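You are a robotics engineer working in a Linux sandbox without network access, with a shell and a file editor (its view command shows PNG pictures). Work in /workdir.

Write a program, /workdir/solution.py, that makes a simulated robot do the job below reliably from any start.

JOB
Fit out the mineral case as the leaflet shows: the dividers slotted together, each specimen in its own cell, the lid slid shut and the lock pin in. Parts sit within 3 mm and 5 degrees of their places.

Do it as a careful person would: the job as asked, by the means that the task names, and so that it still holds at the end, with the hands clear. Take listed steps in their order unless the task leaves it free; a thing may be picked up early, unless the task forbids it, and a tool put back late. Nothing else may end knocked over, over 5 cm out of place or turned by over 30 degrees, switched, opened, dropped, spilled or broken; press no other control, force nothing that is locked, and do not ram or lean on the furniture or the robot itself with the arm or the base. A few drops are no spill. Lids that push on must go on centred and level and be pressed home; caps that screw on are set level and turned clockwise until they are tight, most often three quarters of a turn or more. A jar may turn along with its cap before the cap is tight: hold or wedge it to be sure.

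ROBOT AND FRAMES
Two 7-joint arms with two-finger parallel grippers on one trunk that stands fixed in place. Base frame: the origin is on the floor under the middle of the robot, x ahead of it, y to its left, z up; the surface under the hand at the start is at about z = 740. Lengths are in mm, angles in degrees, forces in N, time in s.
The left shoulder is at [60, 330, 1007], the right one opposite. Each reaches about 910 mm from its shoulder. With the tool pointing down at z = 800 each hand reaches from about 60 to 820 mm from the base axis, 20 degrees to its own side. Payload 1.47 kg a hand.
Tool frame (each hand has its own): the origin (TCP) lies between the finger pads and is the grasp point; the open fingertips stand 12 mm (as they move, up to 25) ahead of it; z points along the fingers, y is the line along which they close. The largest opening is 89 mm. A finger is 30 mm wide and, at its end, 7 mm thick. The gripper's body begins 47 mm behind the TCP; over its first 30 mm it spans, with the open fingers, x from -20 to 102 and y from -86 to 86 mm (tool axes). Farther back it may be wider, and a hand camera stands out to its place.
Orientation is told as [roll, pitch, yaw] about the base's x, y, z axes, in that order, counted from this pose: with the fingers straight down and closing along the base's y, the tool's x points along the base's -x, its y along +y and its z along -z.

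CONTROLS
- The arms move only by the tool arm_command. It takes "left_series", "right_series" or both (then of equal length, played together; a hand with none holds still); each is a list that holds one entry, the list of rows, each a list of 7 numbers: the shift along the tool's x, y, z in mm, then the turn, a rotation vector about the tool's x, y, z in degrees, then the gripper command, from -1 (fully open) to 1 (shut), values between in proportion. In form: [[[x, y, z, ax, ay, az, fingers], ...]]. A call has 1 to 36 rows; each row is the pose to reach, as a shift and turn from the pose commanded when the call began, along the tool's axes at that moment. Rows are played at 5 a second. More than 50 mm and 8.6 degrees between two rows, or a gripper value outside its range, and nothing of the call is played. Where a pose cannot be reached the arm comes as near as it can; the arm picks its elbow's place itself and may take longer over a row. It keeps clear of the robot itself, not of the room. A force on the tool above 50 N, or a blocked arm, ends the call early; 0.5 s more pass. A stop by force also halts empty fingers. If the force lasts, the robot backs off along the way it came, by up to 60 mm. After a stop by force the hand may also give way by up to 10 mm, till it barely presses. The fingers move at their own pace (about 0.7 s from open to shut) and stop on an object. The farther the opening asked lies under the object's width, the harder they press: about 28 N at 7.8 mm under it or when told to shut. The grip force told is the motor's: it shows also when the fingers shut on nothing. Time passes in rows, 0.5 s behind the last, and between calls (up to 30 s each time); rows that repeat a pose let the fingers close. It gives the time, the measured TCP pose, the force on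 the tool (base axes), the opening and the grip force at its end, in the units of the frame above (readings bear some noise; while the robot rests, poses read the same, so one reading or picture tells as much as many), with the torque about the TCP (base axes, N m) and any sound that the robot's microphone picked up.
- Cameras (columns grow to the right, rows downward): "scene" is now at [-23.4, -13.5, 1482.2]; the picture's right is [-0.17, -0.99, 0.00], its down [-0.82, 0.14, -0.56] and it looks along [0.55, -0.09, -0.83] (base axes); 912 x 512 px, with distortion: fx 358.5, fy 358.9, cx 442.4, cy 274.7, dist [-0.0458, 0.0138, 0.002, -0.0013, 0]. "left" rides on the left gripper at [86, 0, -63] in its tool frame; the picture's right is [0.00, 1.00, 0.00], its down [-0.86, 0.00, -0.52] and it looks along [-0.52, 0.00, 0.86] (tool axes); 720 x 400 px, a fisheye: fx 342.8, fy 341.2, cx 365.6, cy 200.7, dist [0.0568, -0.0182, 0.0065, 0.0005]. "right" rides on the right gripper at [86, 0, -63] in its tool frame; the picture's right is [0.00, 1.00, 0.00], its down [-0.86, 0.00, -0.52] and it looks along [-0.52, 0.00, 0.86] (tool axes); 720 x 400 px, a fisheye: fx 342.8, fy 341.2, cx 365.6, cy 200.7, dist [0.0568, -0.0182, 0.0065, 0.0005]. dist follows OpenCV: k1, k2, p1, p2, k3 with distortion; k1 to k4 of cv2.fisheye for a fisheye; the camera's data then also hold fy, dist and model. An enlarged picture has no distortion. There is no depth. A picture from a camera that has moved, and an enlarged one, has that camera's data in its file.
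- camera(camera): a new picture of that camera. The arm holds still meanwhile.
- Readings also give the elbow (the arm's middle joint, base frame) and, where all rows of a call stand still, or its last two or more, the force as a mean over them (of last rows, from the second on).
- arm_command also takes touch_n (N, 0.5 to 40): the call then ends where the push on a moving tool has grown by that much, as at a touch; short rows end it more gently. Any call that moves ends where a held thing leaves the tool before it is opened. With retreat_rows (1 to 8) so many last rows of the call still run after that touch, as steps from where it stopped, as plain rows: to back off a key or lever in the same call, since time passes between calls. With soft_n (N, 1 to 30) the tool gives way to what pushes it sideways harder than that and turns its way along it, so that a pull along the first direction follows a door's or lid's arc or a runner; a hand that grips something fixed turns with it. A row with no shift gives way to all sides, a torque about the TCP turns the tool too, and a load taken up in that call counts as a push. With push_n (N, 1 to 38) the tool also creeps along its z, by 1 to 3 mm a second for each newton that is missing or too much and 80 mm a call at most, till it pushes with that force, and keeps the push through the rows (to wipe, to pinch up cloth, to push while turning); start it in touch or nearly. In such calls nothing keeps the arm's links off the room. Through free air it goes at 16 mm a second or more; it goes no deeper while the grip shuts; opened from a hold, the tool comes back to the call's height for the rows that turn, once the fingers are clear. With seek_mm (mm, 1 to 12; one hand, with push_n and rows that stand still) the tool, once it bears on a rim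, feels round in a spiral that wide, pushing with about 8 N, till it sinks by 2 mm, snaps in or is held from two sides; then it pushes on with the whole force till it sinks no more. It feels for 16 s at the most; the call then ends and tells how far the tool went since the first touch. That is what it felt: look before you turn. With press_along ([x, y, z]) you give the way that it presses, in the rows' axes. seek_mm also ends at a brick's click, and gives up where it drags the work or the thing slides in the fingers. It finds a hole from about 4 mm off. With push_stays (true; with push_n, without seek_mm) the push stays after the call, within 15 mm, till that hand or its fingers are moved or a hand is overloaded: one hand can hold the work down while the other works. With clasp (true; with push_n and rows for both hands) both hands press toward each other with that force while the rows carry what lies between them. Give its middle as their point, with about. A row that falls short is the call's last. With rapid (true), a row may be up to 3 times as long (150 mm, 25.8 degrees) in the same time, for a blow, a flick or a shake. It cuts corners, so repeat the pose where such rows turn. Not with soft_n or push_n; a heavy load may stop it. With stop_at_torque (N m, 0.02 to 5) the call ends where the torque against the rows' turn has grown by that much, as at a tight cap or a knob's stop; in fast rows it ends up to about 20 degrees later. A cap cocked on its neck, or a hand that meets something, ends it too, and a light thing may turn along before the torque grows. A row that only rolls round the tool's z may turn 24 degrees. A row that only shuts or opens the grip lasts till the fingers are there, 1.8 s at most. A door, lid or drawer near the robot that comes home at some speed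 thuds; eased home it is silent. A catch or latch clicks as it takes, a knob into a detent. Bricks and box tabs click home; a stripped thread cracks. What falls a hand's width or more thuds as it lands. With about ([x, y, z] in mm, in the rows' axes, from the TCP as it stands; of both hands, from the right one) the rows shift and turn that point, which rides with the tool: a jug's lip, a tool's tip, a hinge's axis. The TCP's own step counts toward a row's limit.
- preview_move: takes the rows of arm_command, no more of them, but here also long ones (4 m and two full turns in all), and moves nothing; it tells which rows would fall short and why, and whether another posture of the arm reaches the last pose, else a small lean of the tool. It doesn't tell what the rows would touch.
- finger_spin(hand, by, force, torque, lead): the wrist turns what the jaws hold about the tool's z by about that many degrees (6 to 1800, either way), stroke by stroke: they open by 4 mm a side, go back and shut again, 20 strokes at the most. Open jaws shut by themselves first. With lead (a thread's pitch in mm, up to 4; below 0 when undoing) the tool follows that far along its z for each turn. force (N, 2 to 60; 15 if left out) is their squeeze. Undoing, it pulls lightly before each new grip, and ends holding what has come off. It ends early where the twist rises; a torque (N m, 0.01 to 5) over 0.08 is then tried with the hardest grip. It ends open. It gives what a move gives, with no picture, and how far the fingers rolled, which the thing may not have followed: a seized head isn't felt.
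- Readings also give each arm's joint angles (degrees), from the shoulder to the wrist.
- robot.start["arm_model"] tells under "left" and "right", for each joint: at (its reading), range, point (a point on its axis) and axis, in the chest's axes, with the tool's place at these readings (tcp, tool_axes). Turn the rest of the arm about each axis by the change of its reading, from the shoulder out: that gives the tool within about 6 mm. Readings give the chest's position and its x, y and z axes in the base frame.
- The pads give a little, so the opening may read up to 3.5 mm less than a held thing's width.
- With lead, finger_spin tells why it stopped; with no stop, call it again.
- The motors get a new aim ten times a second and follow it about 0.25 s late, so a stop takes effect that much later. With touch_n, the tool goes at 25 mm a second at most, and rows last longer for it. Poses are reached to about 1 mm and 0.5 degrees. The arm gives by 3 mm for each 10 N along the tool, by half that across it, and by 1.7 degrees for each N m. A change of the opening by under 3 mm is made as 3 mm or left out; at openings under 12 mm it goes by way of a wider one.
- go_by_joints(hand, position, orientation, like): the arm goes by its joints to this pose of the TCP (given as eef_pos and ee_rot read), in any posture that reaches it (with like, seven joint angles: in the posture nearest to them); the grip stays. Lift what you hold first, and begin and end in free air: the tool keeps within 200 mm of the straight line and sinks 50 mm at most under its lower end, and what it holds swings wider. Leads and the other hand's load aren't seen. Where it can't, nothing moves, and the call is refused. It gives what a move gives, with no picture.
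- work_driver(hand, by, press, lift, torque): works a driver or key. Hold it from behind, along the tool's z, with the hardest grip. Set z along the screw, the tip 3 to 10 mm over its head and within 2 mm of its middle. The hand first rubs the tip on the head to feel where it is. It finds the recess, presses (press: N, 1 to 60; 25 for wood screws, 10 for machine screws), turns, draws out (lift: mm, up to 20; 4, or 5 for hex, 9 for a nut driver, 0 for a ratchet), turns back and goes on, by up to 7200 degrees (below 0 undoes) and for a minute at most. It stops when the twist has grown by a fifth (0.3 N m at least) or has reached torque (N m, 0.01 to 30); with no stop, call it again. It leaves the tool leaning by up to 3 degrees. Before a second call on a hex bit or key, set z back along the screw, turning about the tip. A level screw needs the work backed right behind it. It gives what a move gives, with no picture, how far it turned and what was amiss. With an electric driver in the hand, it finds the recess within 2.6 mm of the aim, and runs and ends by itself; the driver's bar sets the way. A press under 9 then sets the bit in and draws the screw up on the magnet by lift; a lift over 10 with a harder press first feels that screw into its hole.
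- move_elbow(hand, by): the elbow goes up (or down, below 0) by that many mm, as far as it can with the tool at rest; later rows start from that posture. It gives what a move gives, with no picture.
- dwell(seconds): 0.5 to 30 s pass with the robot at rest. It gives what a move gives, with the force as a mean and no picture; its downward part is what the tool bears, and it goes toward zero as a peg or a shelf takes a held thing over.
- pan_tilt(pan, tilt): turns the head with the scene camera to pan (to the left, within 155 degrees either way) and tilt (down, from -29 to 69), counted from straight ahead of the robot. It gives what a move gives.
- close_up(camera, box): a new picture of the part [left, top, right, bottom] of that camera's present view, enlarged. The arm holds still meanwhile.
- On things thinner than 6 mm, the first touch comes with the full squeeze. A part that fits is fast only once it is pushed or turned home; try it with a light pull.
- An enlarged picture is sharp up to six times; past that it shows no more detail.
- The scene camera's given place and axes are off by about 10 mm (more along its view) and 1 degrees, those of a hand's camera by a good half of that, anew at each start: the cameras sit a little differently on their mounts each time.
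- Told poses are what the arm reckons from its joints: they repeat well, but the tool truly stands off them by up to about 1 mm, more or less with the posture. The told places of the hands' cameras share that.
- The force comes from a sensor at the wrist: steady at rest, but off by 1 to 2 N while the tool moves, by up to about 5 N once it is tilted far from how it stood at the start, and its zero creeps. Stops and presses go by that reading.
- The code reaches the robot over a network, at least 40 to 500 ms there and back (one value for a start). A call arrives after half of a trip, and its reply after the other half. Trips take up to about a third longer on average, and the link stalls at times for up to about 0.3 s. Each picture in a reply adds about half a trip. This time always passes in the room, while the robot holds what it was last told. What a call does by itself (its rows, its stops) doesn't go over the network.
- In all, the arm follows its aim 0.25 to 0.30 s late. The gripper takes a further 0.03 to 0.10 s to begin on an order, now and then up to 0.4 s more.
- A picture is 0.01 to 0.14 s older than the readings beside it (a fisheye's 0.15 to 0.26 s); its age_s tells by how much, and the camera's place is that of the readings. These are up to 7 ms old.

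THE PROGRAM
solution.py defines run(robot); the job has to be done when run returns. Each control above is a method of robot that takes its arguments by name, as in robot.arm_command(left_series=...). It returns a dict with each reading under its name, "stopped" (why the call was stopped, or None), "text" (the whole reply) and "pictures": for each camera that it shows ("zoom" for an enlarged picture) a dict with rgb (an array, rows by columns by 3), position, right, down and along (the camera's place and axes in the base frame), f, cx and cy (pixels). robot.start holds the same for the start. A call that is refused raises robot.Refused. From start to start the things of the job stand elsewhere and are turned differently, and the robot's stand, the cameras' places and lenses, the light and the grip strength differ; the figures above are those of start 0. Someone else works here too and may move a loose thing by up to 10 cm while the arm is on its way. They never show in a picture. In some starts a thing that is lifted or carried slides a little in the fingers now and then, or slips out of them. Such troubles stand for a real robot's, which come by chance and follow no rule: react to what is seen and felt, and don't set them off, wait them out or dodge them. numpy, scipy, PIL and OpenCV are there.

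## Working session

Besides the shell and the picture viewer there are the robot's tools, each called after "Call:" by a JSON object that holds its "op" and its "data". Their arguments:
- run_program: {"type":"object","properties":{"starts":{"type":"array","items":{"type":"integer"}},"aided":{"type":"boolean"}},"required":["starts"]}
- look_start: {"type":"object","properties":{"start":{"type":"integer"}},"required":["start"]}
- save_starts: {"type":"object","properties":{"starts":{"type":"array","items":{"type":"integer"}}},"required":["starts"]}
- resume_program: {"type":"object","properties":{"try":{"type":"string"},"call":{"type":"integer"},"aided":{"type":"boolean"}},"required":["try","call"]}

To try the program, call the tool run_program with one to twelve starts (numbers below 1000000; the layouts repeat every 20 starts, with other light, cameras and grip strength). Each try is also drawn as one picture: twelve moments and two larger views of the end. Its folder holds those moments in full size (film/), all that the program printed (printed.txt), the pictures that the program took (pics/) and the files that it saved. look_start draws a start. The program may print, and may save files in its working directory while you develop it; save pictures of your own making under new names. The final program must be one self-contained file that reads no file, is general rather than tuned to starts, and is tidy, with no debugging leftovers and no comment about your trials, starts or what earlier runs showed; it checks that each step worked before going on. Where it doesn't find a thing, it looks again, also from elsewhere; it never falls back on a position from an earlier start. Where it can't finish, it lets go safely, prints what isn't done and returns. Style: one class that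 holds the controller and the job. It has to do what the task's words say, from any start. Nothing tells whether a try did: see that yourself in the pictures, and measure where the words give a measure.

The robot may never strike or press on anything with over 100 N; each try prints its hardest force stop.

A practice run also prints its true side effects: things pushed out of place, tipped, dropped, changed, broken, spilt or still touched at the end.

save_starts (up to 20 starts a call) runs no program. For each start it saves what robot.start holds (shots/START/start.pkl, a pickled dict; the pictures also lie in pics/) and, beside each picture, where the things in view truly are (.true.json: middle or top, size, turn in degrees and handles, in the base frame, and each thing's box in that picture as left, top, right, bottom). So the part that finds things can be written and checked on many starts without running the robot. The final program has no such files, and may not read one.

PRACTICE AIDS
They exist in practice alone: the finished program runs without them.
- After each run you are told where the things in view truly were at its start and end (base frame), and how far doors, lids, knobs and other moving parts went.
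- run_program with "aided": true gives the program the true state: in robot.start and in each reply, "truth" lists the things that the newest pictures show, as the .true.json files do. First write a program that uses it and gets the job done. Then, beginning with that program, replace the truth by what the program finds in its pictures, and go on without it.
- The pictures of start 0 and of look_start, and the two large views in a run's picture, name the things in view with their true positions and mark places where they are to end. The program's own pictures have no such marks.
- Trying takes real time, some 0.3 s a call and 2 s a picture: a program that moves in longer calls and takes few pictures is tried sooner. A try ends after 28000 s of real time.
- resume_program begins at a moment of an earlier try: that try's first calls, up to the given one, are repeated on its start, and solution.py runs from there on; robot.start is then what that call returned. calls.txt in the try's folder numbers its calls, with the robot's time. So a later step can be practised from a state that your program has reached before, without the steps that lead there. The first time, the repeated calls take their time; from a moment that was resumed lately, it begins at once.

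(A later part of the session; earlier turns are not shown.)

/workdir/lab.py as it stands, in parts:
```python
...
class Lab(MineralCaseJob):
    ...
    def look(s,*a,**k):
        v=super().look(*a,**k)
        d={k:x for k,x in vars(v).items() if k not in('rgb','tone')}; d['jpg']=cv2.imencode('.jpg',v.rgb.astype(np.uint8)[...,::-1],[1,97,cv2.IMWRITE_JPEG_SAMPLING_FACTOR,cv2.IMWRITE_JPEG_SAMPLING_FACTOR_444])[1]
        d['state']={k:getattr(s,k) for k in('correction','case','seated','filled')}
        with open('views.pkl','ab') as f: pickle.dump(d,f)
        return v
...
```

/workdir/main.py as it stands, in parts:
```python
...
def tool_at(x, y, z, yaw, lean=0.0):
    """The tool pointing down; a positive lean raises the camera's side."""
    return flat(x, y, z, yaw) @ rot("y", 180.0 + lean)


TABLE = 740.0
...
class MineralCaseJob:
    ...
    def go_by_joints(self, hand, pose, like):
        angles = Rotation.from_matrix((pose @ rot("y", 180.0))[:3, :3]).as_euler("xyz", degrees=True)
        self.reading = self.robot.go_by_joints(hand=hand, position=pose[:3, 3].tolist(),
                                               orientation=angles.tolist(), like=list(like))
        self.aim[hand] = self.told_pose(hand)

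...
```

```bash
cd /workdir; cat src/40_models.py src/50_fit.py
```

```text
    # ---------------------------------------------------------------- edge models of the parts

    @staticmethod
    def edge_model(edges, boxes, channel=None, turned=False):
        """Samples edges (start, end, spacing, and perhaps the side from which alone it counts).
        With a colour channel, the part is taken to be the brighter side in it, which lies to the
        left of each edge as seen from above."""
        points, along, facing, index = [], [], [], []
        for number, (start, end, spacing, *side) in enumerate(edges):
            start, way = np.array(start, float), np.subtract(end, start)
            count = max(1, round(norm(way) / spacing))
            points.append(start + np.outer((np.arange(count) + 0.5) / count, way))
            along += [way / norm(way)] * count
            facing += [side[0] if side else np.zeros(3)] * count
            index += [number] * count
        return SimpleNamespace(points=np.vstack(points), along=np.array(along), facing=np.array(facing),
                               index=np.array(index), boxes=boxes, channel=channel, turned=turned)

    @staticmethod
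    def outline(edges, bottom):
        """Turns top edges into the silhouette of a slab: where its side shows, the bottom edge counts."""
        both = []
        for start, end, spacing in edges:
            outward = np.cross(np.subtract(end, start), (0, 0, 1))
            both += [(start, end, spacing, -outward), ((*start[:2], bottom), (*end[:2], bottom), spacing, outward)]
        return both

    @staticmethod
    def rectangle(x0, x1, y0, y1, z, spacing, inset=0.0):
        return [((x0 + inset, y0, z), (x1 - inset, y0, z), spacing),
                ((x1, y0 + inset, z), (x1, y1 - inset, z), spacing),
                ((x1 - inset, y1, z), (x0 + inset, y1, z), spacing),
                ((x0, y1 - inset, z), (x0, y0 + inset, z), spacing)]

    def case_model(self, lid_on=False):
        """The case with what has been put into it so far."""
        top = FLOOR + DIVIDER_HEIGHT
        edges = [((-122.5, -89, RIM), (-122.5, 89, RIM), 5), ((-113.5, -80, RIM), (-113.5, 80, RIM), 5)]
        boxes = [(-122.5, -113.5, -92, 92, 0, RIM), (106.5, 122.5, -92, 92, 0, LEDGE)]
        for side in (-1, 1):
            edges += [((-120, side * 92, RIM), (120, side * 92, RIM), 5),
                      ((-111, side * 83, RIM), (102, side * 83, RIM), 5)]
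            boxes += [(-122.5, 122.5, side * 83, side * 92, 0, LEDGE), (-122.5, 122.5, side * 87, side * 92, 0, RIM),
                      (-122.5, 105, side * 83, side * 92, 46, RIM)]
        if lid_on:
            return self.edge_model(edges, boxes + [(106.5, 122.5, -86, 86, LEDGE, LEDGE + HANDLE_TOP)])
        edges += [((x, -80, LEDGE), (x, 80, LEDGE), 4) for x in (106.5, 122.5)]
        edges += self.rectangle(HOLE_X - 2.8, HOLE_X + 2.8, -2.8, 2.8, LEDGE, 1.2, 1.0)
        for name, cell in CELLS.items():
            x, y = cell[:2, 3]
            if name in self.filled:
                boxes += [(x - 25, x + 25, y - 25, y + 25, 0, FLOOR + 4), (x - 14, x + 14, y - 12, y + 16, 0, 35)]
            for turn in (0, 90, 180, 270):
                side = flat(x, y, 0.0, turn)
                beyond = apply(side, (PITCH, 0, 0))
                if abs(beyond[0] - GRID_X) > 100 or abs(beyond[1]) > 80:
                    edges += [(apply(side, (out, -19, z)), apply(side, (out, 19, z)), 5)
                              for out, z in ((25, FLOOR), (29, top))]
                    boxes.append(apply(side, [(25, -25, 0), (29, 25, top - 4)]).T.ravel())
        for kind, seat in (DIVIDER_SEATS[k] for k in self.seated):
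            half = DIVIDER_LENGTH[kind] / 2.0
            for middle in np.arange(28.0 - half, half, PITCH):
                edges += [(apply(seat, (middle - 20, y, DIVIDER_HEIGHT)), apply(seat, (middle + 20, y, DIVIDER_HEIGHT)), 8)
                          for y in (-2, 2)]
            boxes.append(apply(seat, [(-half, -2, 0), (half, 2, DIVIDER_HEIGHT)]).T.ravel())
        return self.edge_model(edges, boxes)

    def lid_model(self):
        edges = [((-117, -80, 3), (-117, 80, 3), 5), ((-99.7, -67, 4), (-99.7, 67, 4), 5)]
        edges += self.rectangle(106.5, 122.5, -86, 86, HANDLE_TOP, 3, 2)
        edges += self.rectangle(HOLE_X - 2.6, HOLE_X + 2.6, -2.6, 2.6, HANDLE_TOP, 0.4, 2.0)
        for side in (-1, 1):
            edges += [((-98, side * y, 4), (104, side * y, 4), 5) for y in (69.3, 86)]
        return self.edge_model(edges, [(106.5, 122.5, -86, 86, 0, HANDLE_TOP)])

    def divider_model(self, kind):
        half, top = DIVIDER_LENGTH[kind] / 2.0, DIVIDER_HEIGHT
        stops = [-half, -58, -50, -4, 4, 50, 58, half] if kind == "long" else [-half, half]
        edges = []
        for start, end in zip(stops[::2], stops[1::2]):
            edges += [((start + 1, -2, top), (end - 1, -2, top), 3), ((end - 1, 2, top), (start + 1, 2, top), 3)]
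            for x, side in ((start, -1), (end, 1)):
                edges.append(((x, -0.8 * side, top), (x, 0.8 * side, top), 0.2 if abs(x) == half else 0.5))
        return self.edge_model(edges, [(-half, half, -2, 2, 0, top)], channel=(0, 1, 0))

    def specimen_model(self):
        return self.edge_model(self.outline(self.rectangle(-23.5, 23.5, -23.5, 23.5, 4.0, 1.2, 1.0), 0.0),
                               [(-12, 12, -12, 12, 4, 26)], channel=(0, 0, 1))

    def pin_model(self):
        profile = [(-14.8, 0.0), (-14.0, 3.5), (-12.0, 7.0), (-0.5, 7.0), (0.5, 2.25), (23.5, 2.25), (27.5, 1.0), (27.6, 0.0)]
        edges = []
        for (x0, r0), (x1, r1), spacing in zip(profile, profile[1:], (2, 2, 0.7, 2, 0.8, 0.5, 0.4)):
            edges += [((x0, -r0, 0), (x1, -r1, 0), spacing), ((x1, r1, 0), (x0, r0, 0), spacing)]
        return self.edge_model(edges, [], channel=(0, 1, -1), turned=True)

    # ---------------------------------------------------------------- fitting models to pictures

    def in_sight(self, model, eye):
        """Which of a model's points count for an eye at this place in the model's frame."""
        return (((eye - model.points) * model.facing).sum(1) >= 0.0) & ~self.hidden(model.points, eye, model.boxes)

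    def match_edges(self, view, model, pose, reach):
        """For each model point in sight, the likeliest edge within reach (mm) across it."""
        eye = apply(inv(pose), self.eye(view)[:3, 3])
        to_eye = rot("x", np.degrees(np.arctan2(-eye[1], eye[2])) if model.turned else 0.0)
        points = apply(to_eye, model.points)
        pixels = self.project(view, apply(pose, points))
        keep = self.shows(view, apply(pose, points), pixels, 6.0) & self.in_sight(model, eye)
        if keep.sum() < 4:
            return None
        points, pixels = points[keep], pixels[keep]
        tangent = self.project(view, apply(pose, points + 0.5 * apply(to_eye, model.along[keep]))) - pixels
        tangent /= norm(tangent, axis=1)[:, None] + 1e-9
        normal = np.c_[tangent[:, 1], -tangent[:, 0]]
        scale = view.focal[0] / norm(points - eye, axis=1)
        span = reach * scale.mean() + 1.5
        offsets = np.arange(-np.ceil(span) - 1.0, np.ceil(span) + 1.1, 0.5)
        profile = 0.0
        for along in np.linspace(-1.0, 1.0, 3) * np.clip(0.6 * scale.mean(), 1.0, 3.0):
            at = (pixels[:, None] + offsets[:, None] * normal[:, None] + along * tangent[:, None]).astype(np.float32)
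            profile = profile + cv2.remap(view.tone, at[..., 0], at[..., 1], cv2.INTER_CUBIC,
                                          borderMode=cv2.BORDER_REPLICATE) / 3.0
        change, offsets = profile[:, 2:] - profile[:, :-2], offsets[1:-1]
        strength = norm(change, axis=-1)
        peaks = (strength[:, 1:-1] >= strength[:, 2:]) & (strength[:, 1:-1] > strength[:, :-2])
        if model.channel is not None:
            peaks &= change[:, 1:-1] @ model.channel > 0.0
        merit = peaks * strength[:, 1:-1] * np.exp(-0.5 * (offsets[1:-1] / (0.7 * span)) ** 2)
        rows, best = np.arange(len(merit)), merit.argmax(1) + 1
        before, at_peak, after = (strength[rows, best + k] for k in (-1, 0, 1))
        offset = offsets[best] + 0.25 * np.clip((before - after) / np.minimum(before - 2 * at_peak + after, -1e-6), -2, 2)
        found = peaks.any(1) & (at_peak > max(0.15, 2.0 * np.percentile(strength, 25)))
        return SimpleNamespace(view=view, points=points, index=model.index[keep], normal=normal,
                               pixels=pixels + normal * offset[:, None], scale=scale, found=found)

    def misses(self, match, pose, correction=None):
        """The distances in mm from the model's edges to the matched ones."""
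        off = self.project(match.view, apply(pose, match.points), correction) - match.pixels
        return (off * match.normal).sum(1) / match.scale

    @staticmethod
    def solve(residuals, values, spread, weight, tolerance):
        """Robust Gauss-Newton steps; spread says how far each value is expected to be from zero."""
        spread = np.asarray(spread, float)
        free = np.flatnonzero(spread)
        values, error = values.copy(), residuals(values)
        slopes = np.stack([(residuals(values + 0.01 * np.eye(len(values))[k]) - error) / 0.01 for k in free], 1)
        stiffness = (0.3 / spread[free]) ** 2
        for _ in range(8):
            weighted = slopes.T * weight / (1.0 + (error / tolerance) ** 2)
            step = np.linalg.solve(weighted @ slopes + np.diag(stiffness), -weighted @ error - stiffness * values[free])
            values[free] += step
            error = error + slopes @ step
        return values

    def track(self, model, pose, views, spread=ON_TABLE, reach=3.0, pivot=(0.0, 0.0, 0.0)):
        """Pulls a pose onto the pictures' edges. Its score is the share of points that then agree."""
        def moved(values):
            return pose @ shift(*pivot) @ nudge(values) @ shift(*np.negative(pivot))

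        values = np.zeros(6)
        for distance in (reach, 0.7 * reach, 0.5 * reach, 1.0, 0.7):
            matches = [match for view in views if (match := self.match_edges(view, model, moved(values), distance))]
            if not matches:
                return SimpleNamespace(pose=pose, score=0.0, seen=0, agree=np.zeros(0, bool), index=np.zeros(0, int))
            found = np.concatenate([match.found for match in matches])
            values = self.solve(lambda trial: np.concatenate([self.misses(match, moved(trial)) for match in matches]),
                                values, spread, found, 0.25 * distance)
        agree = np.concatenate([match.found & (abs(self.misses(match, moved(values))) < 0.3 + 0.5 / match.scale)
                                for match in matches])
        return SimpleNamespace(pose=moved(values), score=agree.mean(), seen=len(agree), agree=agree,
                               index=np.concatenate([match.index for match in matches]))

    def edge_field(self, views, points, cell, channel):
        """Edge directions on a lattice as complex numbers: of the gradient if a channel is given,
        else at twice its angle, which leaves out which side is the brighter."""
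        total, count = 0.0, 0.0
        for view in views:
            blur = 0.4 * cell * view.focal[0] / norm(points.mean((0, 1)) - view.told[:3, 3])
            tone, shown = self.sample(view, points, cv2.GaussianBlur(view.tone, (0, 0), max(blur, 0.3)))
            slope = (cv2.Sobel(tone, cv2.CV_32F, 1, 0) + 1j * cv2.Sobel(tone, cv2.CV_32F, 0, 1)) / 8.0
            if channel is None:
                field = (slope ** 2).sum(-1)
                field /= abs(field) + 0.06
            else:
                field = slope @ np.float32(channel)
                field /= abs(field) + 0.35
            total, count = total + field * shown, count + shown
        return (total / np.maximum(count, 1)).astype(np.complex64)

    def search(self, model, views, frame, span, yaws, cell, count=1, apart=6.0):
        """The poses in the frame's xy plane, within span of its origin, where the model's level
        edges correlate best with the pictures; the best comes first."""
        level = abs(model.along[:, 2]) < 0.1
        spots = model.points[level, 0] + 1j * model.points[level, 1]
        across = 1j * (model.along[level, 0] + 1j * model.along[level, 1])
        heights = np.round(model.points[level, 2] / 2.0)
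        extent = np.broadcast_to(span, 2)
        size = [fft.next_fast_len(int(2 * (half + abs(spots).max()) / cell) + 4) for half in extent]
        xs, ys = ((np.arange(n) - n // 2) * cell for n in size)
        layers = [(chosen, fft.fft2(self.edge_field(
            views, self.lattice(frame, xs, ys, model.points[level, 2][chosen].mean()), cell, model.channel)))
            for chosen in (heights == height for height in np.unique(heights))]
        inside = (abs(xs) <= extent[0]) & (abs(ys) <= extent[1])[:, None]
        power = 2 if model.channel is None else 1
        candidates = []
        for yaw in yaws:
            turn, spectrum = np.exp(1j * np.radians(yaw)), 0.0
            shown = self.in_sight(model, apply(inv(frame @ rot("z", yaw)), self.eye(views[0])[:3, 3]))[level]
            for layer, field in layers:
                chosen = layer & shown
                at = spots[chosen] * turn / cell
                template = np.zeros(field.shape, np.complex64)
                np.add.at(template, (np.round(at.imag).astype(int), np.round(at.real).astype(int)),
                          (across[chosen] * turn) ** power)
                spectrum = spectrum + field * fft.fft2(template).conj()
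            score = np.where(inside, fft.ifft2(spectrum).real / shown.sum(), -1.0).astype(np.float32)
            rows, columns = np.nonzero(inside & (score >= cv2.dilate(score, np.ones((5, 5), np.uint8))))
            best = np.argsort(-score[rows, columns])[:count]
            candidates += [(score[r, c], xs[c] + 1j * ys[r], turn) for r, c in zip(rows[best], columns[best])]
        kept = []
        for score, place, turn in sorted(candidates, key=lambda candidate: -candidate[0]):
            if all(abs(place - other) + abs(turn - other_turn) * abs(spots).max() > apart for _, other, other_turn in kept):
                kept.append((score, place, turn))
                if len(kept) == count:
                    break
        return [SimpleNamespace(pose=frame @ flat(place.real, place.imag, 0.0, np.angle(turn, deg=True)), match=score)
                for score, place, turn in kept]

    def find(self, model, views, frame, span, yaws, cell, tries=4, spread=ON_TABLE):
        """The best fit that tracking makes of the search's best candidates."""
        fits = [self.track(model, candidate.pose, views, spread, reach=2.5 * max(cell, 1.0))
                for candidate in self.search(model, views, frame, span, yaws, cell, tries)]
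        return max(fits, key=lambda fit: fit.score * np.sqrt(fit.seen))

    def adjust_camera(self, camera, model, pose, sightings, pose_spread, camera_spread):
        """Corrects a camera's mount and focal length, and the model's pose, so that all views agree.
        A sighting is a view with the pose at which the model fits that view alone."""
        values = np.r_[np.zeros(6), self.correction[camera]]
        matches = [self.match_edges(view, model, own, 0.8) for view, own in sightings]
        for tolerance in (8.0, 2.0, 0.6, 0.3, 0.3):
            values = self.solve(
                lambda trial: np.concatenate([self.misses(match, pose @ nudge(trial), trial[6:]) for match in matches]),
                values, np.r_[pose_spread, camera_spread], np.concatenate([match.found for match in matches]), tolerance)
        self.correction[camera] = values[6:]
        return pose @ nudge(values)
```

```bash
cd /workdir; for f in lab.py off.py mon.py e1.py e2.py e3.py e4.py e5.py e6.py e7.py e8.py; do echo "=== $f"; cat $f; done
```

```text
=== lab.py
import sys,time,pickle,traceback; sys.path.insert(0,'/workdir')
import main
from main import *
np.set_printoptions(suppress=True,precision=2,linewidth=200)
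def ps(P): return '(%.1f %.1f %.1f | yaw %.2f tilt %.1f)'%(*P[:3,3],yaw_of(P),tilt_of(P))
class Tap:
    def __init__(s,robot): s.r=robot; s.n=0; s.f=open('log.txt','w',buffering=1); s.start=robot.start; s.Refused=robot.Refused; s.truth=robot.start.get('truth')
    def __getattr__(s,name):
        def call(**kw):
            s.n+=1; arg={k:(len(v[0]) if k.endswith('series') else (np.round(v,1).tolist() if isinstance(v,(list,float)) else v)) for k,v in kw.items()}
            try: r=getattr(s.r,name)(**kw)
            except s.Refused as e: s.f.write(f'#{s.n} {name} {arg} REFUSED {e}\n'); raise
            s.truth=r.get('truth',s.truth)
            h=kw.get('hand') or ('left' if 'left_series' in kw else 'right')
            if name in('camera','close_up'): s.f.write(f'#{s.n} {name} {kw["camera"]}\n')
            elif h+'_eef_pos' in r:
                ex=[x for x in r['text'].split('\n') if not x.startswith(('left_','right_','chest','head','clock','right joints','left joints'))]
                s.f.write(f"#{s.n} t{r['clock']} {name} {arg} -> {r[h+'_eef_pos']} {r[h+'_ee_rot']} F{r[h+'_force']} T{r[h+'_torque']} gap {r[h+'_finger_gap']} gf {r[h+'_gripper_force']} q{np.round(r[h+'_joint angles']).astype(int).tolist()} {r['stopped'] or ''} {ex or ''}\n")
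            else: s.f.write(f"#{s.n} {name} {r['text'][:400]}\n")
            return r
        return call
class Lab(MineralCaseJob):
    def __init__(s,robot):
        super().__init__(Tap(robot))
    def log(s,*a): s.robot.f.write('   '+' '.join(ps(x) if getattr(x,'shape',0)==(4,4) else str(x) for x in a)+'\n')
    def view_of(s,camera,picture):
        v=super().view_of(camera,picture); v.n=s.robot.n; return v
    def look(s,*a,**k):
        v=super().look(*a,**k)
        d={k:x for k,x in vars(v).items() if k not in('rgb','tone')}; d['jpg']=cv2.imencode('.jpg',v.rgb.astype(np.uint8)[...,::-1],[1,97,cv2.IMWRITE_JPEG_SAMPLING_FACTOR,cv2.IMWRITE_JPEG_SAMPLING_FACTOR_444])[1]
        d['state']={k:getattr(s,k) for k in('correction','case','seated','filled')}
        with open('views.pkl','ab') as f: pickle.dump(d,f)
        return v
    def true(s,name):
        return [a for a in s.robot.truth if name in a['name']]
def load_views(run):
    V={}
    with open(run+'/views.pkl','rb') as f:
        while True:
            try: d=pickle.load(f)
            except EOFError: break
            v=SimpleNamespace(**d); v.rgb=cv2.imdecode(v.jpg,1)[...,::-1].astype(np.float32); v.tone=cv2.GaussianBlur(np.sqrt(v.rgb+4.0),(0,0),0.9); V[v.n]=v
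    return V
=== off.py
from lab import *
from mon import mon
def job_for(start):
    return MineralCaseJob(SimpleNamespace(start=pickle.load(open(f'/workdir/shots/{start%20}/start.pkl','rb'))))
def views_of(J,run):
    V=[]
    for p in pickle.load(open(run+'/shots.pkl','rb')):
        v=J.view_of(p['cam'],p); v.tag=p.get('tag'); v.truth=p.get('truth'); v.obj=p.get('obj'); v.gap=p.get('gap'); V.append(v)
    return V
def replay(run):
    import glob
    run=glob.glob(f'/workdir/runs/{run}')[0]
    J=job_for(int(run.split('start')[-1].split('_')[0])); return J,load_views(run)
def at(J,v):
    for k,x in v.state.items(): setattr(J,k,x)
    return v
def draw(J,v,items,im=None):
    im=v.rgb.astype(np.uint8).copy() if im is None else im
    for m,P in items:
        W=apply(P,m.points);uv=J.project(v,W);ok=J.shows(v,W,uv)&J.in_sight(m,apply(inv(P),J.eye(v)[:3,3]))
        for u in uv[ok]: cv2.circle(im,tuple((u*8).round().astype(int).tolist()),9,(0,255,255),-1,cv2.LINE_AA,3)
    return im
=== mon.py
import sys,pickle,cv2,numpy as np
def mon(ims,cols,out='pics/a.png',w=None):
    h=max(i.shape[0] for i in ims); W=max(i.shape[1] for i in ims)
    ims=[np.pad(i,((0,h-i.shape[0]),(0,W-i.shape[1]),(0,0))) for i in ims]
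    while len(ims)%cols: ims.append(np.zeros_like(ims[0]))
    M=np.vstack([np.hstack(ims[k:k+cols]) for k in range(0,len(ims),cols)])
    if w: M=cv2.resize(M,(w,int(M.shape[0]*w/M.shape[1])),interpolation=cv2.INTER_AREA)
    cv2.imwrite(out,M[...,::-1])
if __name__=='__main__':
    S=pickle.load(open(sys.argv[1]+'/shots.pkl','rb'))
    mon([S[int(k)]['rgb'] for k in sys.argv[2].split(',')],int(sys.argv[3]),w=int(sys.argv[4]) if len(sys.argv)>4 else None)
=== e1.py
from lab import *
def setup(J):
    J.go_by_joints('left',tool_at(200,640,1050,240),[-66,-27,0,129,0,78,-6])
    J.go_by_joints('right',tool_at(400,-330,1000,180),[0,-26.6,0,136.8,0,69.8,0])
    J.look('scene')
    c=J.true('case')[0]; P=flat(*c['centre'][:2],TABLE,c['yaw']); m=J.case_model(); sg=[]
    for dx,dy,z,yaw in ((0,-60,940,180),(0,60,940,180),(0,0,900,100),(0,0,900,260),(-40,0,860,180)):
        J.travel('right',tool_at(P[0,3]+dx,P[1,3]+dy,z,yaw),860)
        v=J.look('right',apply(P,m.points)); f=J.find(m,[v],P,35,np.arange(-4,4.1,1),1.5,4,(10,10,10,1,1,10)); sg.append((v,f.pose)); J.log(f.pose,f.score)
    J.case=J.adjust_camera('right',m,P,sg,(30,30,0,0,0,5),(6,6,6,1,1,1,1)); J.log(J.case,J.correction['right'])
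def divider(J,k,start):
    h='right'; kind,seat=DIVIDER_SEATS[k]; m=J.models[kind]
    off=7 if kind=='short' else 0
    def grasp(P): return P@tool_at(-off,0,DIVIDER_HEIGHT+11,0)
    J.travel(h,shift(0,0,110)@grasp(start)@shift(30,0,0),860,gap=18)
    v=J.look(h,apply(start,m.points)); f=J.find(m,[v],start,8,[-1,0,1],1.0); J.log('rack',start,f.pose,f.score,f.seen)
    G=grasp(f.pose); J.move(h,shift(0,0,20)@G); J.log('left',J.feel(h,G,5)); J.set_gap(h,0)
    held=inv(J.aim[h])@f.pose
    J.move(h,shift(0,0,25)@G,stride=6)
    goal=J.case@seat@inv(held)
    J.travel(h,shift(0,0,52)@goal,840,stride=30)
    v=J.look(h,apply(J.aim[h],[(88,0,11),(-50,0,11),(20,70,40),(20,-70,40)]),0)
    f=J.track(m,v.tool@held,[v],(3,3,3,0.5,3,3),2.5,(0,0,20)); J.log('in hand',step_of(inv(v.tool@held)@f.pose),f.score,f.seen)
    c=J.track(J.case_model(),J.case,[v],ON_TABLE,2.0); J.log('case',step_of(inv(J.case)@c.pose),c.score,c.seen)
    J.case=c.pose; held=inv(v.tool)@f.pose; goal=J.case@seat@inv(held)
    J.move(h,shift(0,0,49)@goal); J.look(h,apply(J.aim[h],[(88,0,11),(-50,0,11),(20,70,40),(20,-70,40)]),0)
    J.feel(h,shift(0,0,-3)@goal,6); J.log('down',step_of(inv(goal)@J.aim[h]))
    J.look(h,apply(J.aim[h],[(88,0,11),(-50,0,11),(20,70,40),(20,-70,40)]),0)
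    J.set_gap(h,14); J.move(h,shift(0,0,100)@goal@shift(30,0,0),stride=20) if 0 else J.move(h,shift(0,0,100)@goal,stride=20)
    J.seated.append(k)
    v=J.look(h,apply(J.case,J.case_model().points)); f=J.track(m,J.case@seat,[v],(3,3,3,0.5,3,3),2.5,(0,0,20)); J.log('seated',step_of(inv(J.case@seat)@f.pose),f.score,f.seen)
def run(robot):
    J=Lab(robot); setup(J)
    D=[flat(*a['centre'][:2],TABLE+7,a['yaw']) for a in sorted(J.robot.start['truth'],key=lambda a:-a['centre'][0]) if 'divider' in a['name']]
    for k,P in enumerate(D): divider(J,k,P)
=== e2.py
from lab import *
from e1 import setup
def held_box(J,h): return apply(J.aim[h],[(92,0,11),(-50,0,11),(20,70,40),(20,-70,40)])
def divider(J,k,start):
    h='right'; kind,seat=DIVIDER_SEATS[k]; m=J.models[kind]; half=DIVIDER_LENGTH[kind]/2
    grip=tool_at(75-half,0,DIVIDER_HEIGHT+11,0)
    if kind=='short': seat=seat@rot('z',180)
    if abs(J.roll(h,J.case@seat@grip))>100: seat=seat@rot('z',180)
    J.travel(h,shift(0,0,110)@start@grip,860,gap=18)
    v=J.look(h,apply(start,m.points)); f=J.find(m,[v],start,8,[-1,0,1],1.0); J.log('rack',start,f.pose,f.score,f.seen)
    G=f.pose@grip; J.move(h,shift(0,0,20)@G); J.log('left',J.feel(h,G,5,4)); J.set_gap(h,0)
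    held=inv(grip)
    J.move(h,shift(0,0,25)@G,stride=6)
    goal=J.case@seat@inv(held)
    J.travel(h,shift(0,0,52)@goal@shift(-6,0,0),840,stride=30)
    v=J.look(h,held_box(J,h),0)
    end=J.edge_model([((-half,1.2,0),(-half,-1.2,0),0.2)],[],1)
    f=J.track(end,v.tool@held,[v],(10,0,0,0,0,0),5); J.log('in hand',step_of(inv(v.tool@held)@f.pose),f.score,f.seen)
    c=J.track(J.case_model(),J.case,[v],ON_TABLE,2.0); J.log('case',step_of(inv(J.case)@c.pose),c.score,c.seen)
    J.case=c.pose; held=inv(v.tool)@f.pose; goal=J.case@seat@inv(held)
    J.move(h,shift(0,0,48)@goal); J.look(h,held_box(J,h),0)
    J.feel(h,shift(0,0,-4)@goal,6,4); J.log('down',step_of(inv(goal)@J.aim[h]))
    J.look(h,held_box(J,h),0)
    J.set_gap(h,14); J.move(h,shift(0,0,100)@goal,stride=20)
    J.seated.append(k)
    v=J.look(h,apply(J.case,J.case_model().points)); f=J.track(m,J.case@seat,[v],(3,3,3,0.5,3,3),2.5,(0,0,20)); J.log('seated',step_of(inv(J.case@seat)@f.pose),f.score,f.seen)
def run(robot):
    J=Lab(robot); setup(J)
    D=[flat(*a['centre'][:2],TABLE+7,a['yaw']) for a in sorted(J.robot.start['truth'],key=lambda a:-a['centre'][0]) if 'divider' in a['name']]
    for k,P in enumerate(D): divider(J,k,P)
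=== e3.py
from lab import *
def calib(J,h,m,P,size,yaw0):
    sg=[]
    for dx,dy,z,yaw in ((0,-.5,1,0),(0,.5,1,0),(0,0,.75,-70),(0,0,.75,70),(-.3,0,.5,0)):
        J.travel(h,tool_at(P[0,3]+dx*120,P[1,3]+dy*120,800+z*size,yaw0+yaw),830)
        v=J.look(h,apply(P,m.points),30); f=J.find(m,[v],P,20,np.arange(-4,4.1,2),1.2,4,(10,10,10,1,1,10)); sg.append((v,f.pose)); J.log(f.pose,f.score)
    P=J.adjust_camera(h,m,P,sg,(30,30,0,0,0,5),(6,6,6,1,1,1,.3)); J.log('calib',h,P,J.correction[h]); return P
def trygrip(J,h,name,P):
    m=J.models['specimen']
    for axis,opts in (('x',(90,270)),('y',(0,180))):
        a=min(opts,key=lambda a:abs(J.roll(h,P@tool_at(0,0,0,a))))
        grip=tool_at(0,2,12+25,a)
        J.travel(h,shift(0,0,60)@P@grip,835,gap=50)
        v=J.look(h,apply(P,m.points),20); f=J.find(m,[v],P,14,[-6,-3,0,3,6],1.0,3); P=f.pose
        G=P@grip; J.move(h,shift(0,0,22)@G); left=J.feel(h,G,4,5); gap=J.set_gap(h,0)
        v=J.look(h,apply(P,m.points),20); f1=J.find(m,[v],P,8,np.arange(-15,16,3),1.0,3,(5,5,2,3,3,10))
        J.move(h,shift(0,0,25)@G,stride=10); J.rest(1.0); gap2=J.gap(h)
        v=J.look(h,apply(J.aim[h]@inv(grip),m.points),20); f2=J.track(m,v.tool@inv(G)@f1.pose,[v],FREE,3)
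        J.log('GRIP %-10s %s left %.1f gap %.1f %.1f'%(name,axis,left,gap,gap2),step_of(inv(P)@f1.pose).round(1),'%.2f'%f1.score,step_of(grip@inv(v.tool)@f2.pose).round(1),'%.2f'%f2.score,J.force(h))
        J.feel(h,shift(0,0,-2)@G,3,5); J.set_gap(h,50); P=flat(*f1.pose[:2,3],TABLE,yaw_of(f1.pose))
def run(robot):
    J=Lab(robot); m=J.models['specimen']
    S={a['name'].split()[0]:flat(*a['centre'][:2],TABLE,a['yaw']) for a in J.true('specimen')}
    S['rhodonite']=flat(418,80,TABLE,-152); S['amazonite']=flat(358.5,195.5,TABLE,74)
    J.go_by_joints('right',tool_at(250,-560,1050,180),[0,-46,-34,133,-24,87,-24])
    J.go_by_joints('left',tool_at(400,330,1000,180),[0,-26.6,0,136.8,0,69.8,0])
    S['lapis']=calib(J,'left',m,S['lapis'],100,150)
    for n,P in S.items():
        if n!='galena': trygrip(J,'left',n,P)
    J.travel('left',tool_at(300,400,1000,180),1000)
    J.go_by_joints('right',tool_at(400,-330,1000,180),[0,-26.6,0,136.8,0,69.8,0])
    S['lapis']=calib(J,'right',m,S['lapis'],100,220)
    trygrip(J,'right','galena',S['galena'])
=== e4.py
from lab import *
def run(robot):
    J=Lab(robot); h='right'; J.lens=pickle.load(open('/workdir/shots/5/start.pkl','rb'))['pictures']
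    J.correction['right']=np.array([-3.79,2.48,4.51,-0.12,0.31,0.24,-0.25]); J.case=flat(494.4,-158.5,TABLE,-90); J.seated=[0,1,2,3,4]
    J.look(h)
    m=J.models['lid']; L=flat(591.6,-482.6,TABLE,96.25)
    grip=tool_at(HOLE_X,0,6+25,-90)
    J.travel(h,shift(0,0,150)@L@grip,900,gap=36)
    v=J.look(h,apply(L,m.points)); f=J.find(m,[v],L,10,[-2,0,2],1.0); J.log('lid',f.pose,f.score,f.seen); L=f.pose
    G=L@grip; J.move(h,shift(0,0,20)@G); J.log('left',J.feel(h,G,5,4)); J.set_gap(h,0); J.rest(1)
    def inhand(tag):
        v=J.look(h); f=J.track(m,v.tool@inv(grip),[v],(2,3,2,3,8,2),3,(HOLE_X,0,10)); J.log(tag,step_of(shift(-HOLE_X,0,-10)@grip@inv(v.tool)@f.pose@shift(HOLE_X,0,10)),f.score,f.seen)
        J.look('scene',apply(f.pose,m.points)); return inv(v.tool)@f.pose
    inhand('gripped')
    J.move(h,shift(0,0,25)@G,stride=5); J.rest(1); inhand('lifted')
    J.move(h,shift(0,0,70)@G,stride=10); J.rest(3); held=inhand('high')
    ready=J.case@shift(228,0,LEDGE+18)
    J.travel(h,ready@inv(held),840,stride=25); J.rest(1); held=inhand('ready')
=== e5.py
from lab import *
def run(robot):
    J=Lab(robot); h='right'; J.lens=pickle.load(open('/workdir/shots/5/start.pkl','rb'))['pictures']
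    J.correction['right']=np.array([-3.79,2.48,4.51,-0.12,0.31,0.24,-0.25]); J.case=flat(494.4,-158.5,TABLE,-90); J.seated=[0,1,2,3,4]
    J.correction['scene']=np.array([7.79,-4.34,0.14,0.51,-0.23,-0.39,0]); J.grip[h]=0
    J.look(h)
    grip=tool_at(HOLE_X,0,6+25,-90)
    def at(x,z,dip): return J.case@shift(x,0,LEDGE+z)@rot('y',-dip)@shift(117,0,0)@grip
    def see(): J.look('scene',apply(J.case,[(90,-100,40),(90,100,40),(170,-100,40),(170,100,60)]))
    J.move(h,at(117,12,1.5)); see()
    for z in (6,3,0,-3): J.move(h,at(117,z,1.5),stride=3); J.rest(0.6)
    see()
    for x,z,d in ((107,-3,1.5),(97,-2,1.2),(80,-1,.8),(50,0,.4),(20,.3,.1),(-20,.4,0),(-60,.4,0),(-100,.4,0),(-125,.4,0)):
        J.feel(h,at(x,z,d),6,5); J.rest(0.6); J.log(x,inv(J.case)[:3,:3]@J.force(h),step_of(inv(at(x,z,d))@J.aim[h]))
        if x in (97,): see()
    J.set_gap(h,36); J.move(h,shift(0,0,70)@J.aim[h]); J.look(h); J.look(h,apply(J.case,[(100,-20,59),(130,20,59)]))
    J.look('scene',apply(J.case,J.case_model().points))
=== e6.py
from lab import *
def prep(robot):
    J=Lab(robot); h='right'; J.lens=pickle.load(open('/workdir/shots/5/start.pkl','rb'))['pictures']
    J.correction['right']=np.array([-3.79,2.48,4.51,-0.12,0.31,0.24,-0.25]); J.case=flat(494.4,-158.5,TABLE,-90); J.seated=[0,1,2,3,4]
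    J.correction['scene']=np.array([7.79,-4.34,0.14,0.51,-0.23,-0.39,0]); J.look(h); return J
def run(robot):
    J=prep(robot); h='right'
    X=np.array([300,-590,747.]); box=X+np.array([[a,b,0] for a in(-35,35) for b in(-35,35)])
    for yaw,z in ((90,850),(180,850),(240,850),(20,850),(180,810)):
        J.travel(h,tool_at(X[0],X[1],z,yaw),850,gap=60); J.look(h,box)
    grip=tool_at(-118,0,RIM-10+25,90)
    J.travel(h,shift(0,0,20)@J.case@grip,850,gap=25); J.feel(h,J.case@grip,5,4); J.set_gap(h,0); J.look(h)
    goal=flat(420,-215,TABLE,-125)
    for k in range(1,5):
        C=J.case@nudge(step_of(inv(J.case)@goal)*k/4); J.move(h,C@grip,stride=6,turn=2); J.rest(.6)
    J.look(h); J.set_gap(h,25); J.move(h,shift(0,0,100)@J.aim[h])
=== e7.py
from lab import *
from e6 import prep
def pv(J,h,P):
    r=J.robot.preview_move(right_series=[[[*map(float,step_of(inv(J.aim[h])@p)),0.] for p in J.sweep(h,J.aim[h],P,45)[::-1][::2][::-1]]]); return r
def run(robot):
    J=prep(robot); h='right'; J.travel(h,tool_at(500,-330,900,180),900)
    for lean in (0,10,20,30,40,50):
        for d in range(690,920,10):
            r=pv(J,h,tool_at(60+d,-330,777,180,lean))
            if 'short' in r['text']: print(lean,d,r['text'][:260]); break
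    print({k:v for k,v in r.items() if k!='text'})
    r=pv(J,h,tool_at(500,-200,777,180)); print(r)
    for d in (260,220,180,140): print(d,pv(J,h,tool_at(60+d,-330,777,180))['text'][:150])
=== e8.py
from lab import *
from e6 import prep
def run(robot):
    J=prep(robot); h='right'; m=J.models['pin']; lid=J.models['lid']
    L=J.case@shift(-6,0,LEDGE)
    J.travel(h,shift(0,0,110)@L@tool_at(HOLE_X-20,0,40,180),860,gap=36)
    v=J.look(h,apply(L,[(x,y,18) for x in(40,125) for y in(-90,90)])); f=J.find(lid,[v],L,8,[-1,0,1],1.0,4,(10,10,2,0,0,10)); L=f.pose; J.log('lid',L,f.score)
    def see(P,yaw):
        J.travel(h,tool_at(P[0,3],P[1,3],845,yaw),845,gap=32)
        v=J.look(h,apply(P,[(x,y,0) for x in(-30,40) for y in(-30,30)])); f=J.find(m,[v],P,20,np.arange(-30,31,5),1.0); J.log('pin',f.pose,f.score); return f.pose
    P=see(flat(302.8,-568.5,747,-96),84)
    grip=tool_at(-7,0,25-5,180); G=P@grip; J.move(h,shift(0,0,20)@G); J.log(J.feel(h,G,4,4)); J.log(J.set_gap(h,0))
    Q=flat(590,-450,747,0); J.travel(h,shift(0,0,8)@Q@grip,840); J.feel(h,shift(0,0,-1)@Q@grip,3,3); J.set_gap(h,32)
    P=see(Q,180)
    grip=tool_at(-7,0,0,180,50)@shift(9,0,-17); G=P@grip
    J.move(h,shift(0,0,60)@G); J.move(h,shift(0,0,12)@G); J.rest(.6); v=J.look(h,apply(P,[(x,y,0) for x in(-30,40) for y in(-30,30)])); f=J.track(m,P,[v]); J.log('pin leaning',f.pose,f.score)
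    J.feel(h,shift(0,0,-8)@G,3,2); J.log('touch',step_of(inv(P)@J.aim[h]@inv(grip)))
    J.move(h,shift(0,0,1.0)@J.aim[h]); J.log(J.set_gap(h,0)); v=J.look(h,apply(P,[(x,y,0) for x in(-30,40) for y in(-30,30)])); f=J.track(m,P,[v]); J.log('pin gripped',f.pose,f.score)
    held=inv(v.tool)@f.pose; J.log('held',step_of(held))
    J.move(h,shift(0,0,100)@J.aim[h],stride=15)
    up=tool_at(*J.aim[h][:3,3],180); J.move(h,up)
    seat=L@shift(HOLE_X,0,HANDLE_TOP)@rot('z',180)@rot('y',90)
    goal=seat@inv(held); J.log('goal',goal,goal[:3,0],goal[:3,2])
    if (goal[:3,0]@L[:3,0])<0: seat=L@shift(HOLE_X,0,HANDLE_TOP)@rot('y',90); goal=seat@inv(held)
    J.travel(h,tool_at(*(shift(0,0,70)@goal)[:3,3],yaw_of(goal)),880); J.move(h,shift(0,0,70)@goal); J.move(h,shift(0,0,27.5+5)@goal); J.rest(.6)
    box=apply(seat,[(x,y,0) for x in(-45,15) for y in(-30,30)])
    v=J.look(h,box); f=J.track(m,v.tool@held,[v],(3,2,0,0,0,3)); J.log('in hand',step_of(inv(v.tool@held)@f.pose),f.score)
    c=J.track(lid,L,[J.look(h)],(2,2,2,0,0,1),2); J.log('lid',step_of(inv(L)@c.pose),c.score)
    J.look('scene',box,25)
    J.feel(h,shift(0,0,15)@goal,4,2); J.log('in',step_of(inv(seat)@J.aim[h]@held)); J.look(h,box)
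```

```bash
cd /workdir; for f in t1.py t2.py t3.py t4.py lay.py; do echo "=== $f"; cat $f; done; ls runs; ls shots | head -30; ls shots/5 shots/5/pics; ls pics
```

```text
=== t1.py
from off import *
for s in (5,12,15):
    J=job_for(s);V=views_of(J,f'runs/006_start{s}');print('start',s,V[0].truth[0]['centre'],V[0].truth[0]['yaw'])
    sv=[v for v in V if v.tag=='survey'];m=J.case_model();t=time.time()
    C=J.search(m,sv,flat(520,-150,TABLE,0),(250,300),np.arange(0,360,2),2.5,6);print('search',time.time()-t)
    for c in C:
        f=J.track(m,c.pose,sv,(10,10,10,1,1,10),5);print('  ',ps(c.pose),round(c.match,2),ps(f.pose),round(f.score,2),f.seen)
    P=J.find(m,sv,flat(*C[0].pose[:3,3],yaw_of(C[0].pose)),20,[a+b for a in(0,180) for b in(-2,0,2)],1.5,4,(10,10,10,1,1,10)).pose;P=flat(*P[:2,3],TABLE,yaw_of(P));sg=[]
    for v in V:
        if v.tag=='case':
            t=time.time();f=J.find(m,[v],P,35,np.arange(-4,4.1,1),1.5,4,(10,10,10,1,1,10));print(ps(f.pose),round(f.score,2),f.seen,round(time.time()-t,1));sg.append((v,f.pose))
    P=J.adjust_camera('right',m,P,sg,(30,30,0,0,0,5),(6,6,6,1,1,1,1));print(ps(P),J.correction['right'].round(2))
    for v,_ in sg:
        f=J.track(m,P,[v]);print('   ',step_of(inv(P)@f.pose).round(2),round(f.score,2))
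=== t2.py
from off import *
for s in (5,12,15):
    J=job_for(s);V=views_of(J,f'runs/006_start{s}');T=V[0].truth
    print('start',s)
    sv=[v for v in V if v.tag=='survey'];m=J.case_model()
    c=T[0]; P=flat(*c['centre'][:2],TABLE,c['yaw'])
    sg=[]
    for v in sv:
        f=J.find(m,[v],P,35,np.arange(-4,4.1,1),2.0,3,(10,10,10,1,1,10)) if J.shows(v,apply(P,m.points),J.project(v,apply(P,m.points))).mean()>0.3 else None
        if f and f.score>0.6: sg.append((v,f.pose)); print(' case',ps(f.pose),round(f.score,2),f.seen)
    J.adjust_camera('scene',m,P,sg,(0,0,0,0,0,0.001),(10,10,15,1,1,1,0.3)); print(J.correction['scene'].round(2))
    t=time.time();m=J.models['specimen']
    C=J.search(m,sv,flat(540,50,TABLE,0),(330,480),np.arange(0,90,6),1.5,20,apart=55);print('search',time.time()-t)
    for c in C:
        f=J.track(m,c.pose,sv,ON_TABLE,3)
        near=min((a for a in T if 'specimen' in a['name']),key=lambda a:norm(np.array(a['centre'][:2])-f.pose[:2,3]))
        d=np.array(near['centre'][:2])-f.pose[:2,3]
        print('  ',round(c.match,2),ps(f.pose),round(f.score,2),f.seen,(near['name'],d.round(1),round((near['yaw']-yaw_of(f.pose)+45)%90-45,1)) if norm(d)<20 else '')
    for k in ('long','short','lid'):
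        t=time.time();m=J.models[k]
        C=J.search(m,sv,flat(500,-450,TABLE+(0 if k=='lid' else 7),0),(300,250),np.arange(0,360 if k=='lid' else 180,2 if k=='lid' else 1),2.0 if k=='lid' else 1.5,6,apart=15);print(k,'search',time.time()-t)
        for c in C:
            f=J.track(m,c.pose,sv,ON_TABLE,3); print('  ',round(c.match,2),ps(c.pose),ps(f.pose),round(f.score,2),f.seen)
    print([(a['name'],a['centre'],a['yaw']) for a in T if 'divider' in a['name']])
=== t3.py
from off import *
ims=[]
for s in (5,12,15):
    J=job_for(s);V=views_of(J,f'runs/006_start{s}');m=J.models['specimen']
    for v in V:
        if v.tag=='spec':
            a=v.obj;P=flat(*a['centre'][:2],TABLE,a['yaw'])
            f=J.find(m,[v],P,14,[-3,0,3],1.0,3,(10,10,3,0,0,10))
            g=np.arange(-30,30,0.25)
            im,_=J.sample(v,J.lattice(f.pose,g,-g,4.0)); im=im.clip(0,255).astype(np.uint8).copy()
            cv2.putText(im,a['name'][:6]+' %.2f'%f.score,(2,14),0,0.5,(0,255,255)); ims.append(im)
mon(ims,7)
=== t4.py
from off import *
J,V=replay('009_start5')
L=open('runs/009_start5/log.txt').read().split('\n');m=J.models['specimen']
for i,l in enumerate(L):
    if 'GRIP' not in l or 'garnet' in l: continue
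    ns=[int(x[1:].split()[0]) for x in L[i-10:i] if 'close_up' in x][-3:]
    v=at(J,V[ns[0]]); P=flat(*v.tool[:2,3],TABLE,yaw_of(v.tool)); P=J.find(m,[v],P,10,[-3,0,3],1.0,3).pose
    v1=V[ns[1]]; f1=J.find(m,[v1],P,5,np.arange(-8,9,2),1.0,3); f2=J.track(m,f1.pose,[v1],(5,5,3,0,0,10),2)
    v2=V[ns[2]]; Q=v2.tool@inv(v1.tool)@f1.pose; f3=J.find(m,[v2],Q,5,np.arange(-8,9,2),1.0,3,(5,5,3,0,0,10))
    print(l[8:21],step_of(inv(P)@f1.pose)[[0,1,5]],'%.2f'%f1.score,step_of(inv(f1.pose)@f2.pose)[[0,1,2,5]],step_of(inv(Q)@f3.pose)[[0,1,2,5]],'%.2f'%f3.score,f3.seen)
=== lay.py
import json,pickle,numpy as np,cv2
ims=[]
for s in range(20):
    T={}
    for c in ['scene','right','left']:
        for t in json.load(open(f'shots/{s}/pics/000_{c}.true.json'))['things']:
            T[(t['name'],tuple(t['centre']))]=t
    d=pickle.load(open(f'shots/{s}/start.pkl','rb'))
    print(s,d['left_eef_pos'],d['right_eef_pos'],d['chest position'],d['head pan, tilt'])
    for k,t in T.items():
        if 'specimen' not in k[0] and 'divider' not in k[0]: print('   ',t['name'],t['centre'],t['size'],t['yaw'],t['foot_top_z'],{a:b for a,b in t.items() if a not in('name','centre','size','yaw','foot_top_z','box','tilt')})
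    print('    div',[(t['name'][0],t['centre'][:2],t['yaw']) for k,t in T.items() if 'divider' in k[0]])
    sp=np.array([t['centre'] for k,t in T.items() if 'specimen' in k[0]])
    print('    spec',len(sp),sp.min(0),sp.max(0))
    ims.append(cv2.imread(f'shots/{s}/pics/000_scene.png'))
for k in range(0,20,4):
    cv2.imwrite(f'pics/m{k}.png',np.vstack([np.hstack(ims[k:k+2]),np.hstack(ims[k+2:k+4])]))
002_start1
003_start3
004_start5
005_start5
006_start12
006_start15
006_start5
007_start5
008_start5
009_start5
010_start5
011_start5
012_start5
013_start5
014_start5
015_start5
0
1
10
11
12
13
14
15
16
17
18
19
2
3
4
5
6
7
8
9
shots/5:
pics
start.pkl

shots/5/pics:
000_left.json
000_left.png
000_left.true.json
000_right.json
000_right.png
000_right.true.json
000_scene.json
000_scene.png
000_scene.true.json
a.png
b.png
m0.png
m12.png
m16.png
m4.png
m8.png
```

View /workdir/start0/pics/000_scene.png

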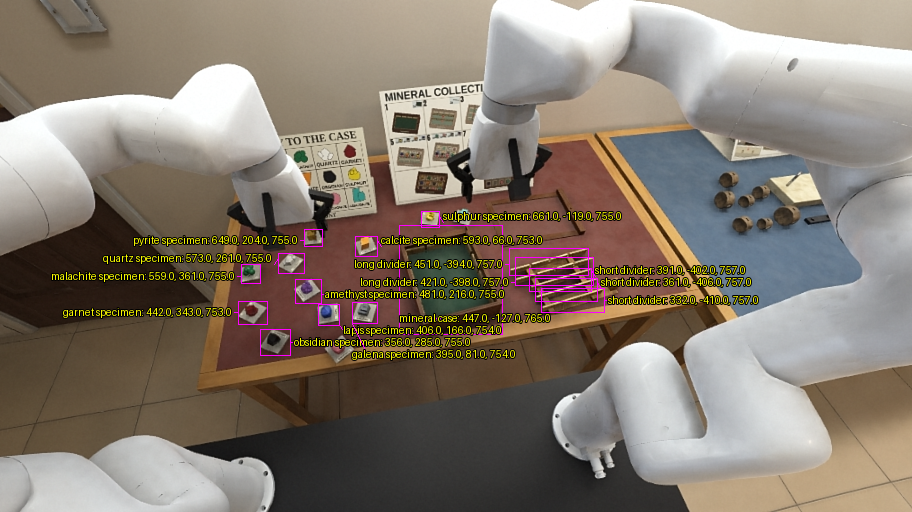

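```bash
cd /workdir; cat > e9.py <<'EOF'
from lab import *
def run(robot):
    J=Lab(robot)
    J.go_by_joints('left',tool_at(200,640,1050,240),[-66,-27,0,129,0,78,-6])
    J.go_by_joints('right',tool_at(250,-560,1050,180),[0,-46,-34,133,-24,87,-24])
    J.reading=J.robot.pan_tilt(pan=-6,tilt=54)
    J.lens['scene']=J.robot.camera(camera='scene')['pictures']['scene']
    J.look('scene')
    for x in (380,680):
        for y in (300,-80,-470):
            J.look('scene',[(x+a,y+b,TABLE) for a in(-190,190) for b in(-260,260)])
    J.look('scene',[(800,300,TABLE),(800,-300,TABLE),(900,0,1020),(650,0,TABLE)])
    pickle.dump(J.robot.start.get('truth'),open('truth.pkl','wb'))
EOF
cat > solution.py <<'EOF'
import sys; sys.path.insert(0,'/workdir')
from e9 import run
EOF
python3 lay.py | grep -v "div\|spec" | head -60; grep -n "survey\|pan" -r runs/006_start5/calls.txt | head -5
```

```text
0 [434.5, 159.4, 1002.7] [416.8, -201.1, 1061.4] [0.2, 0.1, 1007.2] [-9.7, 55.8]
    mineral case [447.0, -127.0, 765.0] [245.0, 184.0, 51.0] 6.0 [740.0, 791.0] {}
1 [421.6, 190.8, 1049.3] [411.4, -212.2, 1078.9] [-0.1, -0.3, 1007.0] [-6.7, 51.3]
    mineral case [599.0, -158.0, 765.0] [245.0, 184.0, 51.0] -90.0 [740.0, 791.0] {}
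2 [363.7, 145.2, 1089.2] [412.0, -209.6, 1067.0] [-0.1, 0.0, 1007.1] [-9.4, 53.6]
    mineral case [574.0, -147.0, 765.0] [245.0, 184.0, 51.0] -8.0 [740.0, 791.0] {}
3 [503.2, 5.9, 1047.0] [459.8, -446.4, 1008.1] [-0.0, -0.0, 1006.9] [-10.9, 58.7]
    mineral case [434.0, -239.0, 765.0] [245.0, 184.0, 51.0] -85.0 [740.0, 791.0] {}
4 [370.9, 127.2, 1071.7] [396.7, -238.8, 1058.3] [0.1, 0.2, 1007.0] [-12.2, 58.8]
    mineral case [403.0, -202.0, 765.0] [245.0, 184.0, 51.0] -102.0 [740.0, 791.0] {}
5 [447.9, 117.7, 1016.5] [426.7, -179.4, 1011.4] [0.2, 0.0, 1007.0] [-11.1, 55.2]
    mineral case [495.0, -158.0, 765.0] [245.0, 184.0, 51.0] -90.0 [740.0, 791.0] {}
6 [448.4, 115.2, 1044.8] [479.3, -237.3, 1014.4] [0.1, -0.1, 1006.8] [-12.4, 55.3]
    mineral case [503.0, -223.0, 765.0] [245.0, 184.0, 51.0] -90.0 [740.0, 791.0] {}
7 [497.2, 88.0, 998.4] [271.5, -670.2, 1073.2] [-0.0, 0.3, 1007.0] [-7.0, 55.3]
    mineral case [545.0, -262.0, 765.0] [245.0, 184.0, 51.0] -27.0 [740.0, 791.0] {}
8 [372.8, 120.5, 1081.6] [426.5, -247.6, 1004.7] [-0.1, -0.1, 1006.9] [-0.9, 53.7]
    mineral case [536.0, -159.0, 765.0] [245.0, 184.0, 51.0] -87.0 [740.0, 791.0] {}
9 [390.5, 24.9, 1095.1] [441.7, -463.8, 995.8] [-0.1, 0.2, 1007.0] [-10.0, 58.4]
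    mineral case [469.0, -219.0, 765.0] [245.0, 184.0, 51.0] -90.0 [740.0, 791.0] {}
10 [449.4, 111.0, 1051.2] [462.0, -387.6, 1008.1] [-0.1, -0.2, 1006.9] [-6.4, 51.9]
    mineral case [697.0, -208.0, 765.0] [245.0, 184.0, 51.0] 112.0 [740.0, 791.0] {}
11 [449.2, 111.2, 1009.0] [412.6, -210.2, 1054.4] [-0.1, -0.0, 1007.1] [-2.0, 58.7]
    mineral case [449.0, -150.0, 765.0] [245.0, 184.0, 51.0] -87.0 [740.0, 791.0] {}
12 [458.0, 63.6, 994.0] [463.7, -442.6, 1040.9] [-0.2, -0.1, 1007.1] [-18.1, 56.2]
    mineral case [542.0, -240.0, 765.0] [245.0, 184.0, 51.0] -177.0 [740.0, 791.0] {}
13 [403.1, 228.6, 1052.8] [443.6, -217.8, 1094.1] [0.1, 0.3, 1007.1] [-14.0, 52.8]
    mineral case [599.0, -166.0, 765.0] [245.0, 184.0, 51.0] 165.0 [740.0, 791.0] {}
14 [474.5, 208.3, 1001.8] [481.6, -270.9, 986.8] [0.1, -0.0, 1007.1] [-12.2, 42.7]
    mineral case [591.0, -205.0, 765.0] [245.0, 184.0, 51.0] -91.0 [740.0, 791.0] {}
15 [439.6, 144.3, 1041.3] [393.7, -243.0, 1095.7] [-0.1, -0.1, 1007.1] [-6.7, 58.0]
    mineral case [455.0, -66.0, 765.0] [245.0, 184.0, 51.0] -88.0 [740.0, 791.0] {}
16 [441.1, 141.3, 1065.0] [419.0, -195.4, 1090.9] [-0.0, -0.3, 1007.1] [4.9, 53.0]
    mineral case [544.0, -114.0, 765.0] [245.0, 184.0, 51.0] -179.0 [740.0, 791.0] {}
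17 [436.2, 157.2, 1032.6] [394.1, -242.8, 1055.0] [0.0, -0.1, 1007.1] [-15.4, 55.9]
    mineral case [493.0, -201.0, 765.0] [245.0, 184.0, 51.0] -95.0 [740.0, 791.0] {}
18 [441.9, 138.4, 998.5] [391.3, -246.1, 1062.3] [-0.0, 0.2, 1007.0] [-8.8, 55.3]
    mineral case [529.0, -209.0, 765.0] [245.0, 184.0, 51.0] -85.0 [740.0, 791.0] {}
19 [404.4, 224.5, 1089.0] [382.8, -82.5, 1062.7] [-0.1, -0.2, 1007.2] [-3.2, 58.6]
    mineral case [364.0, -158.0, 765.0] [245.0, 184.0, 51.0] -179.0 [740.0, 791.0] {}
```

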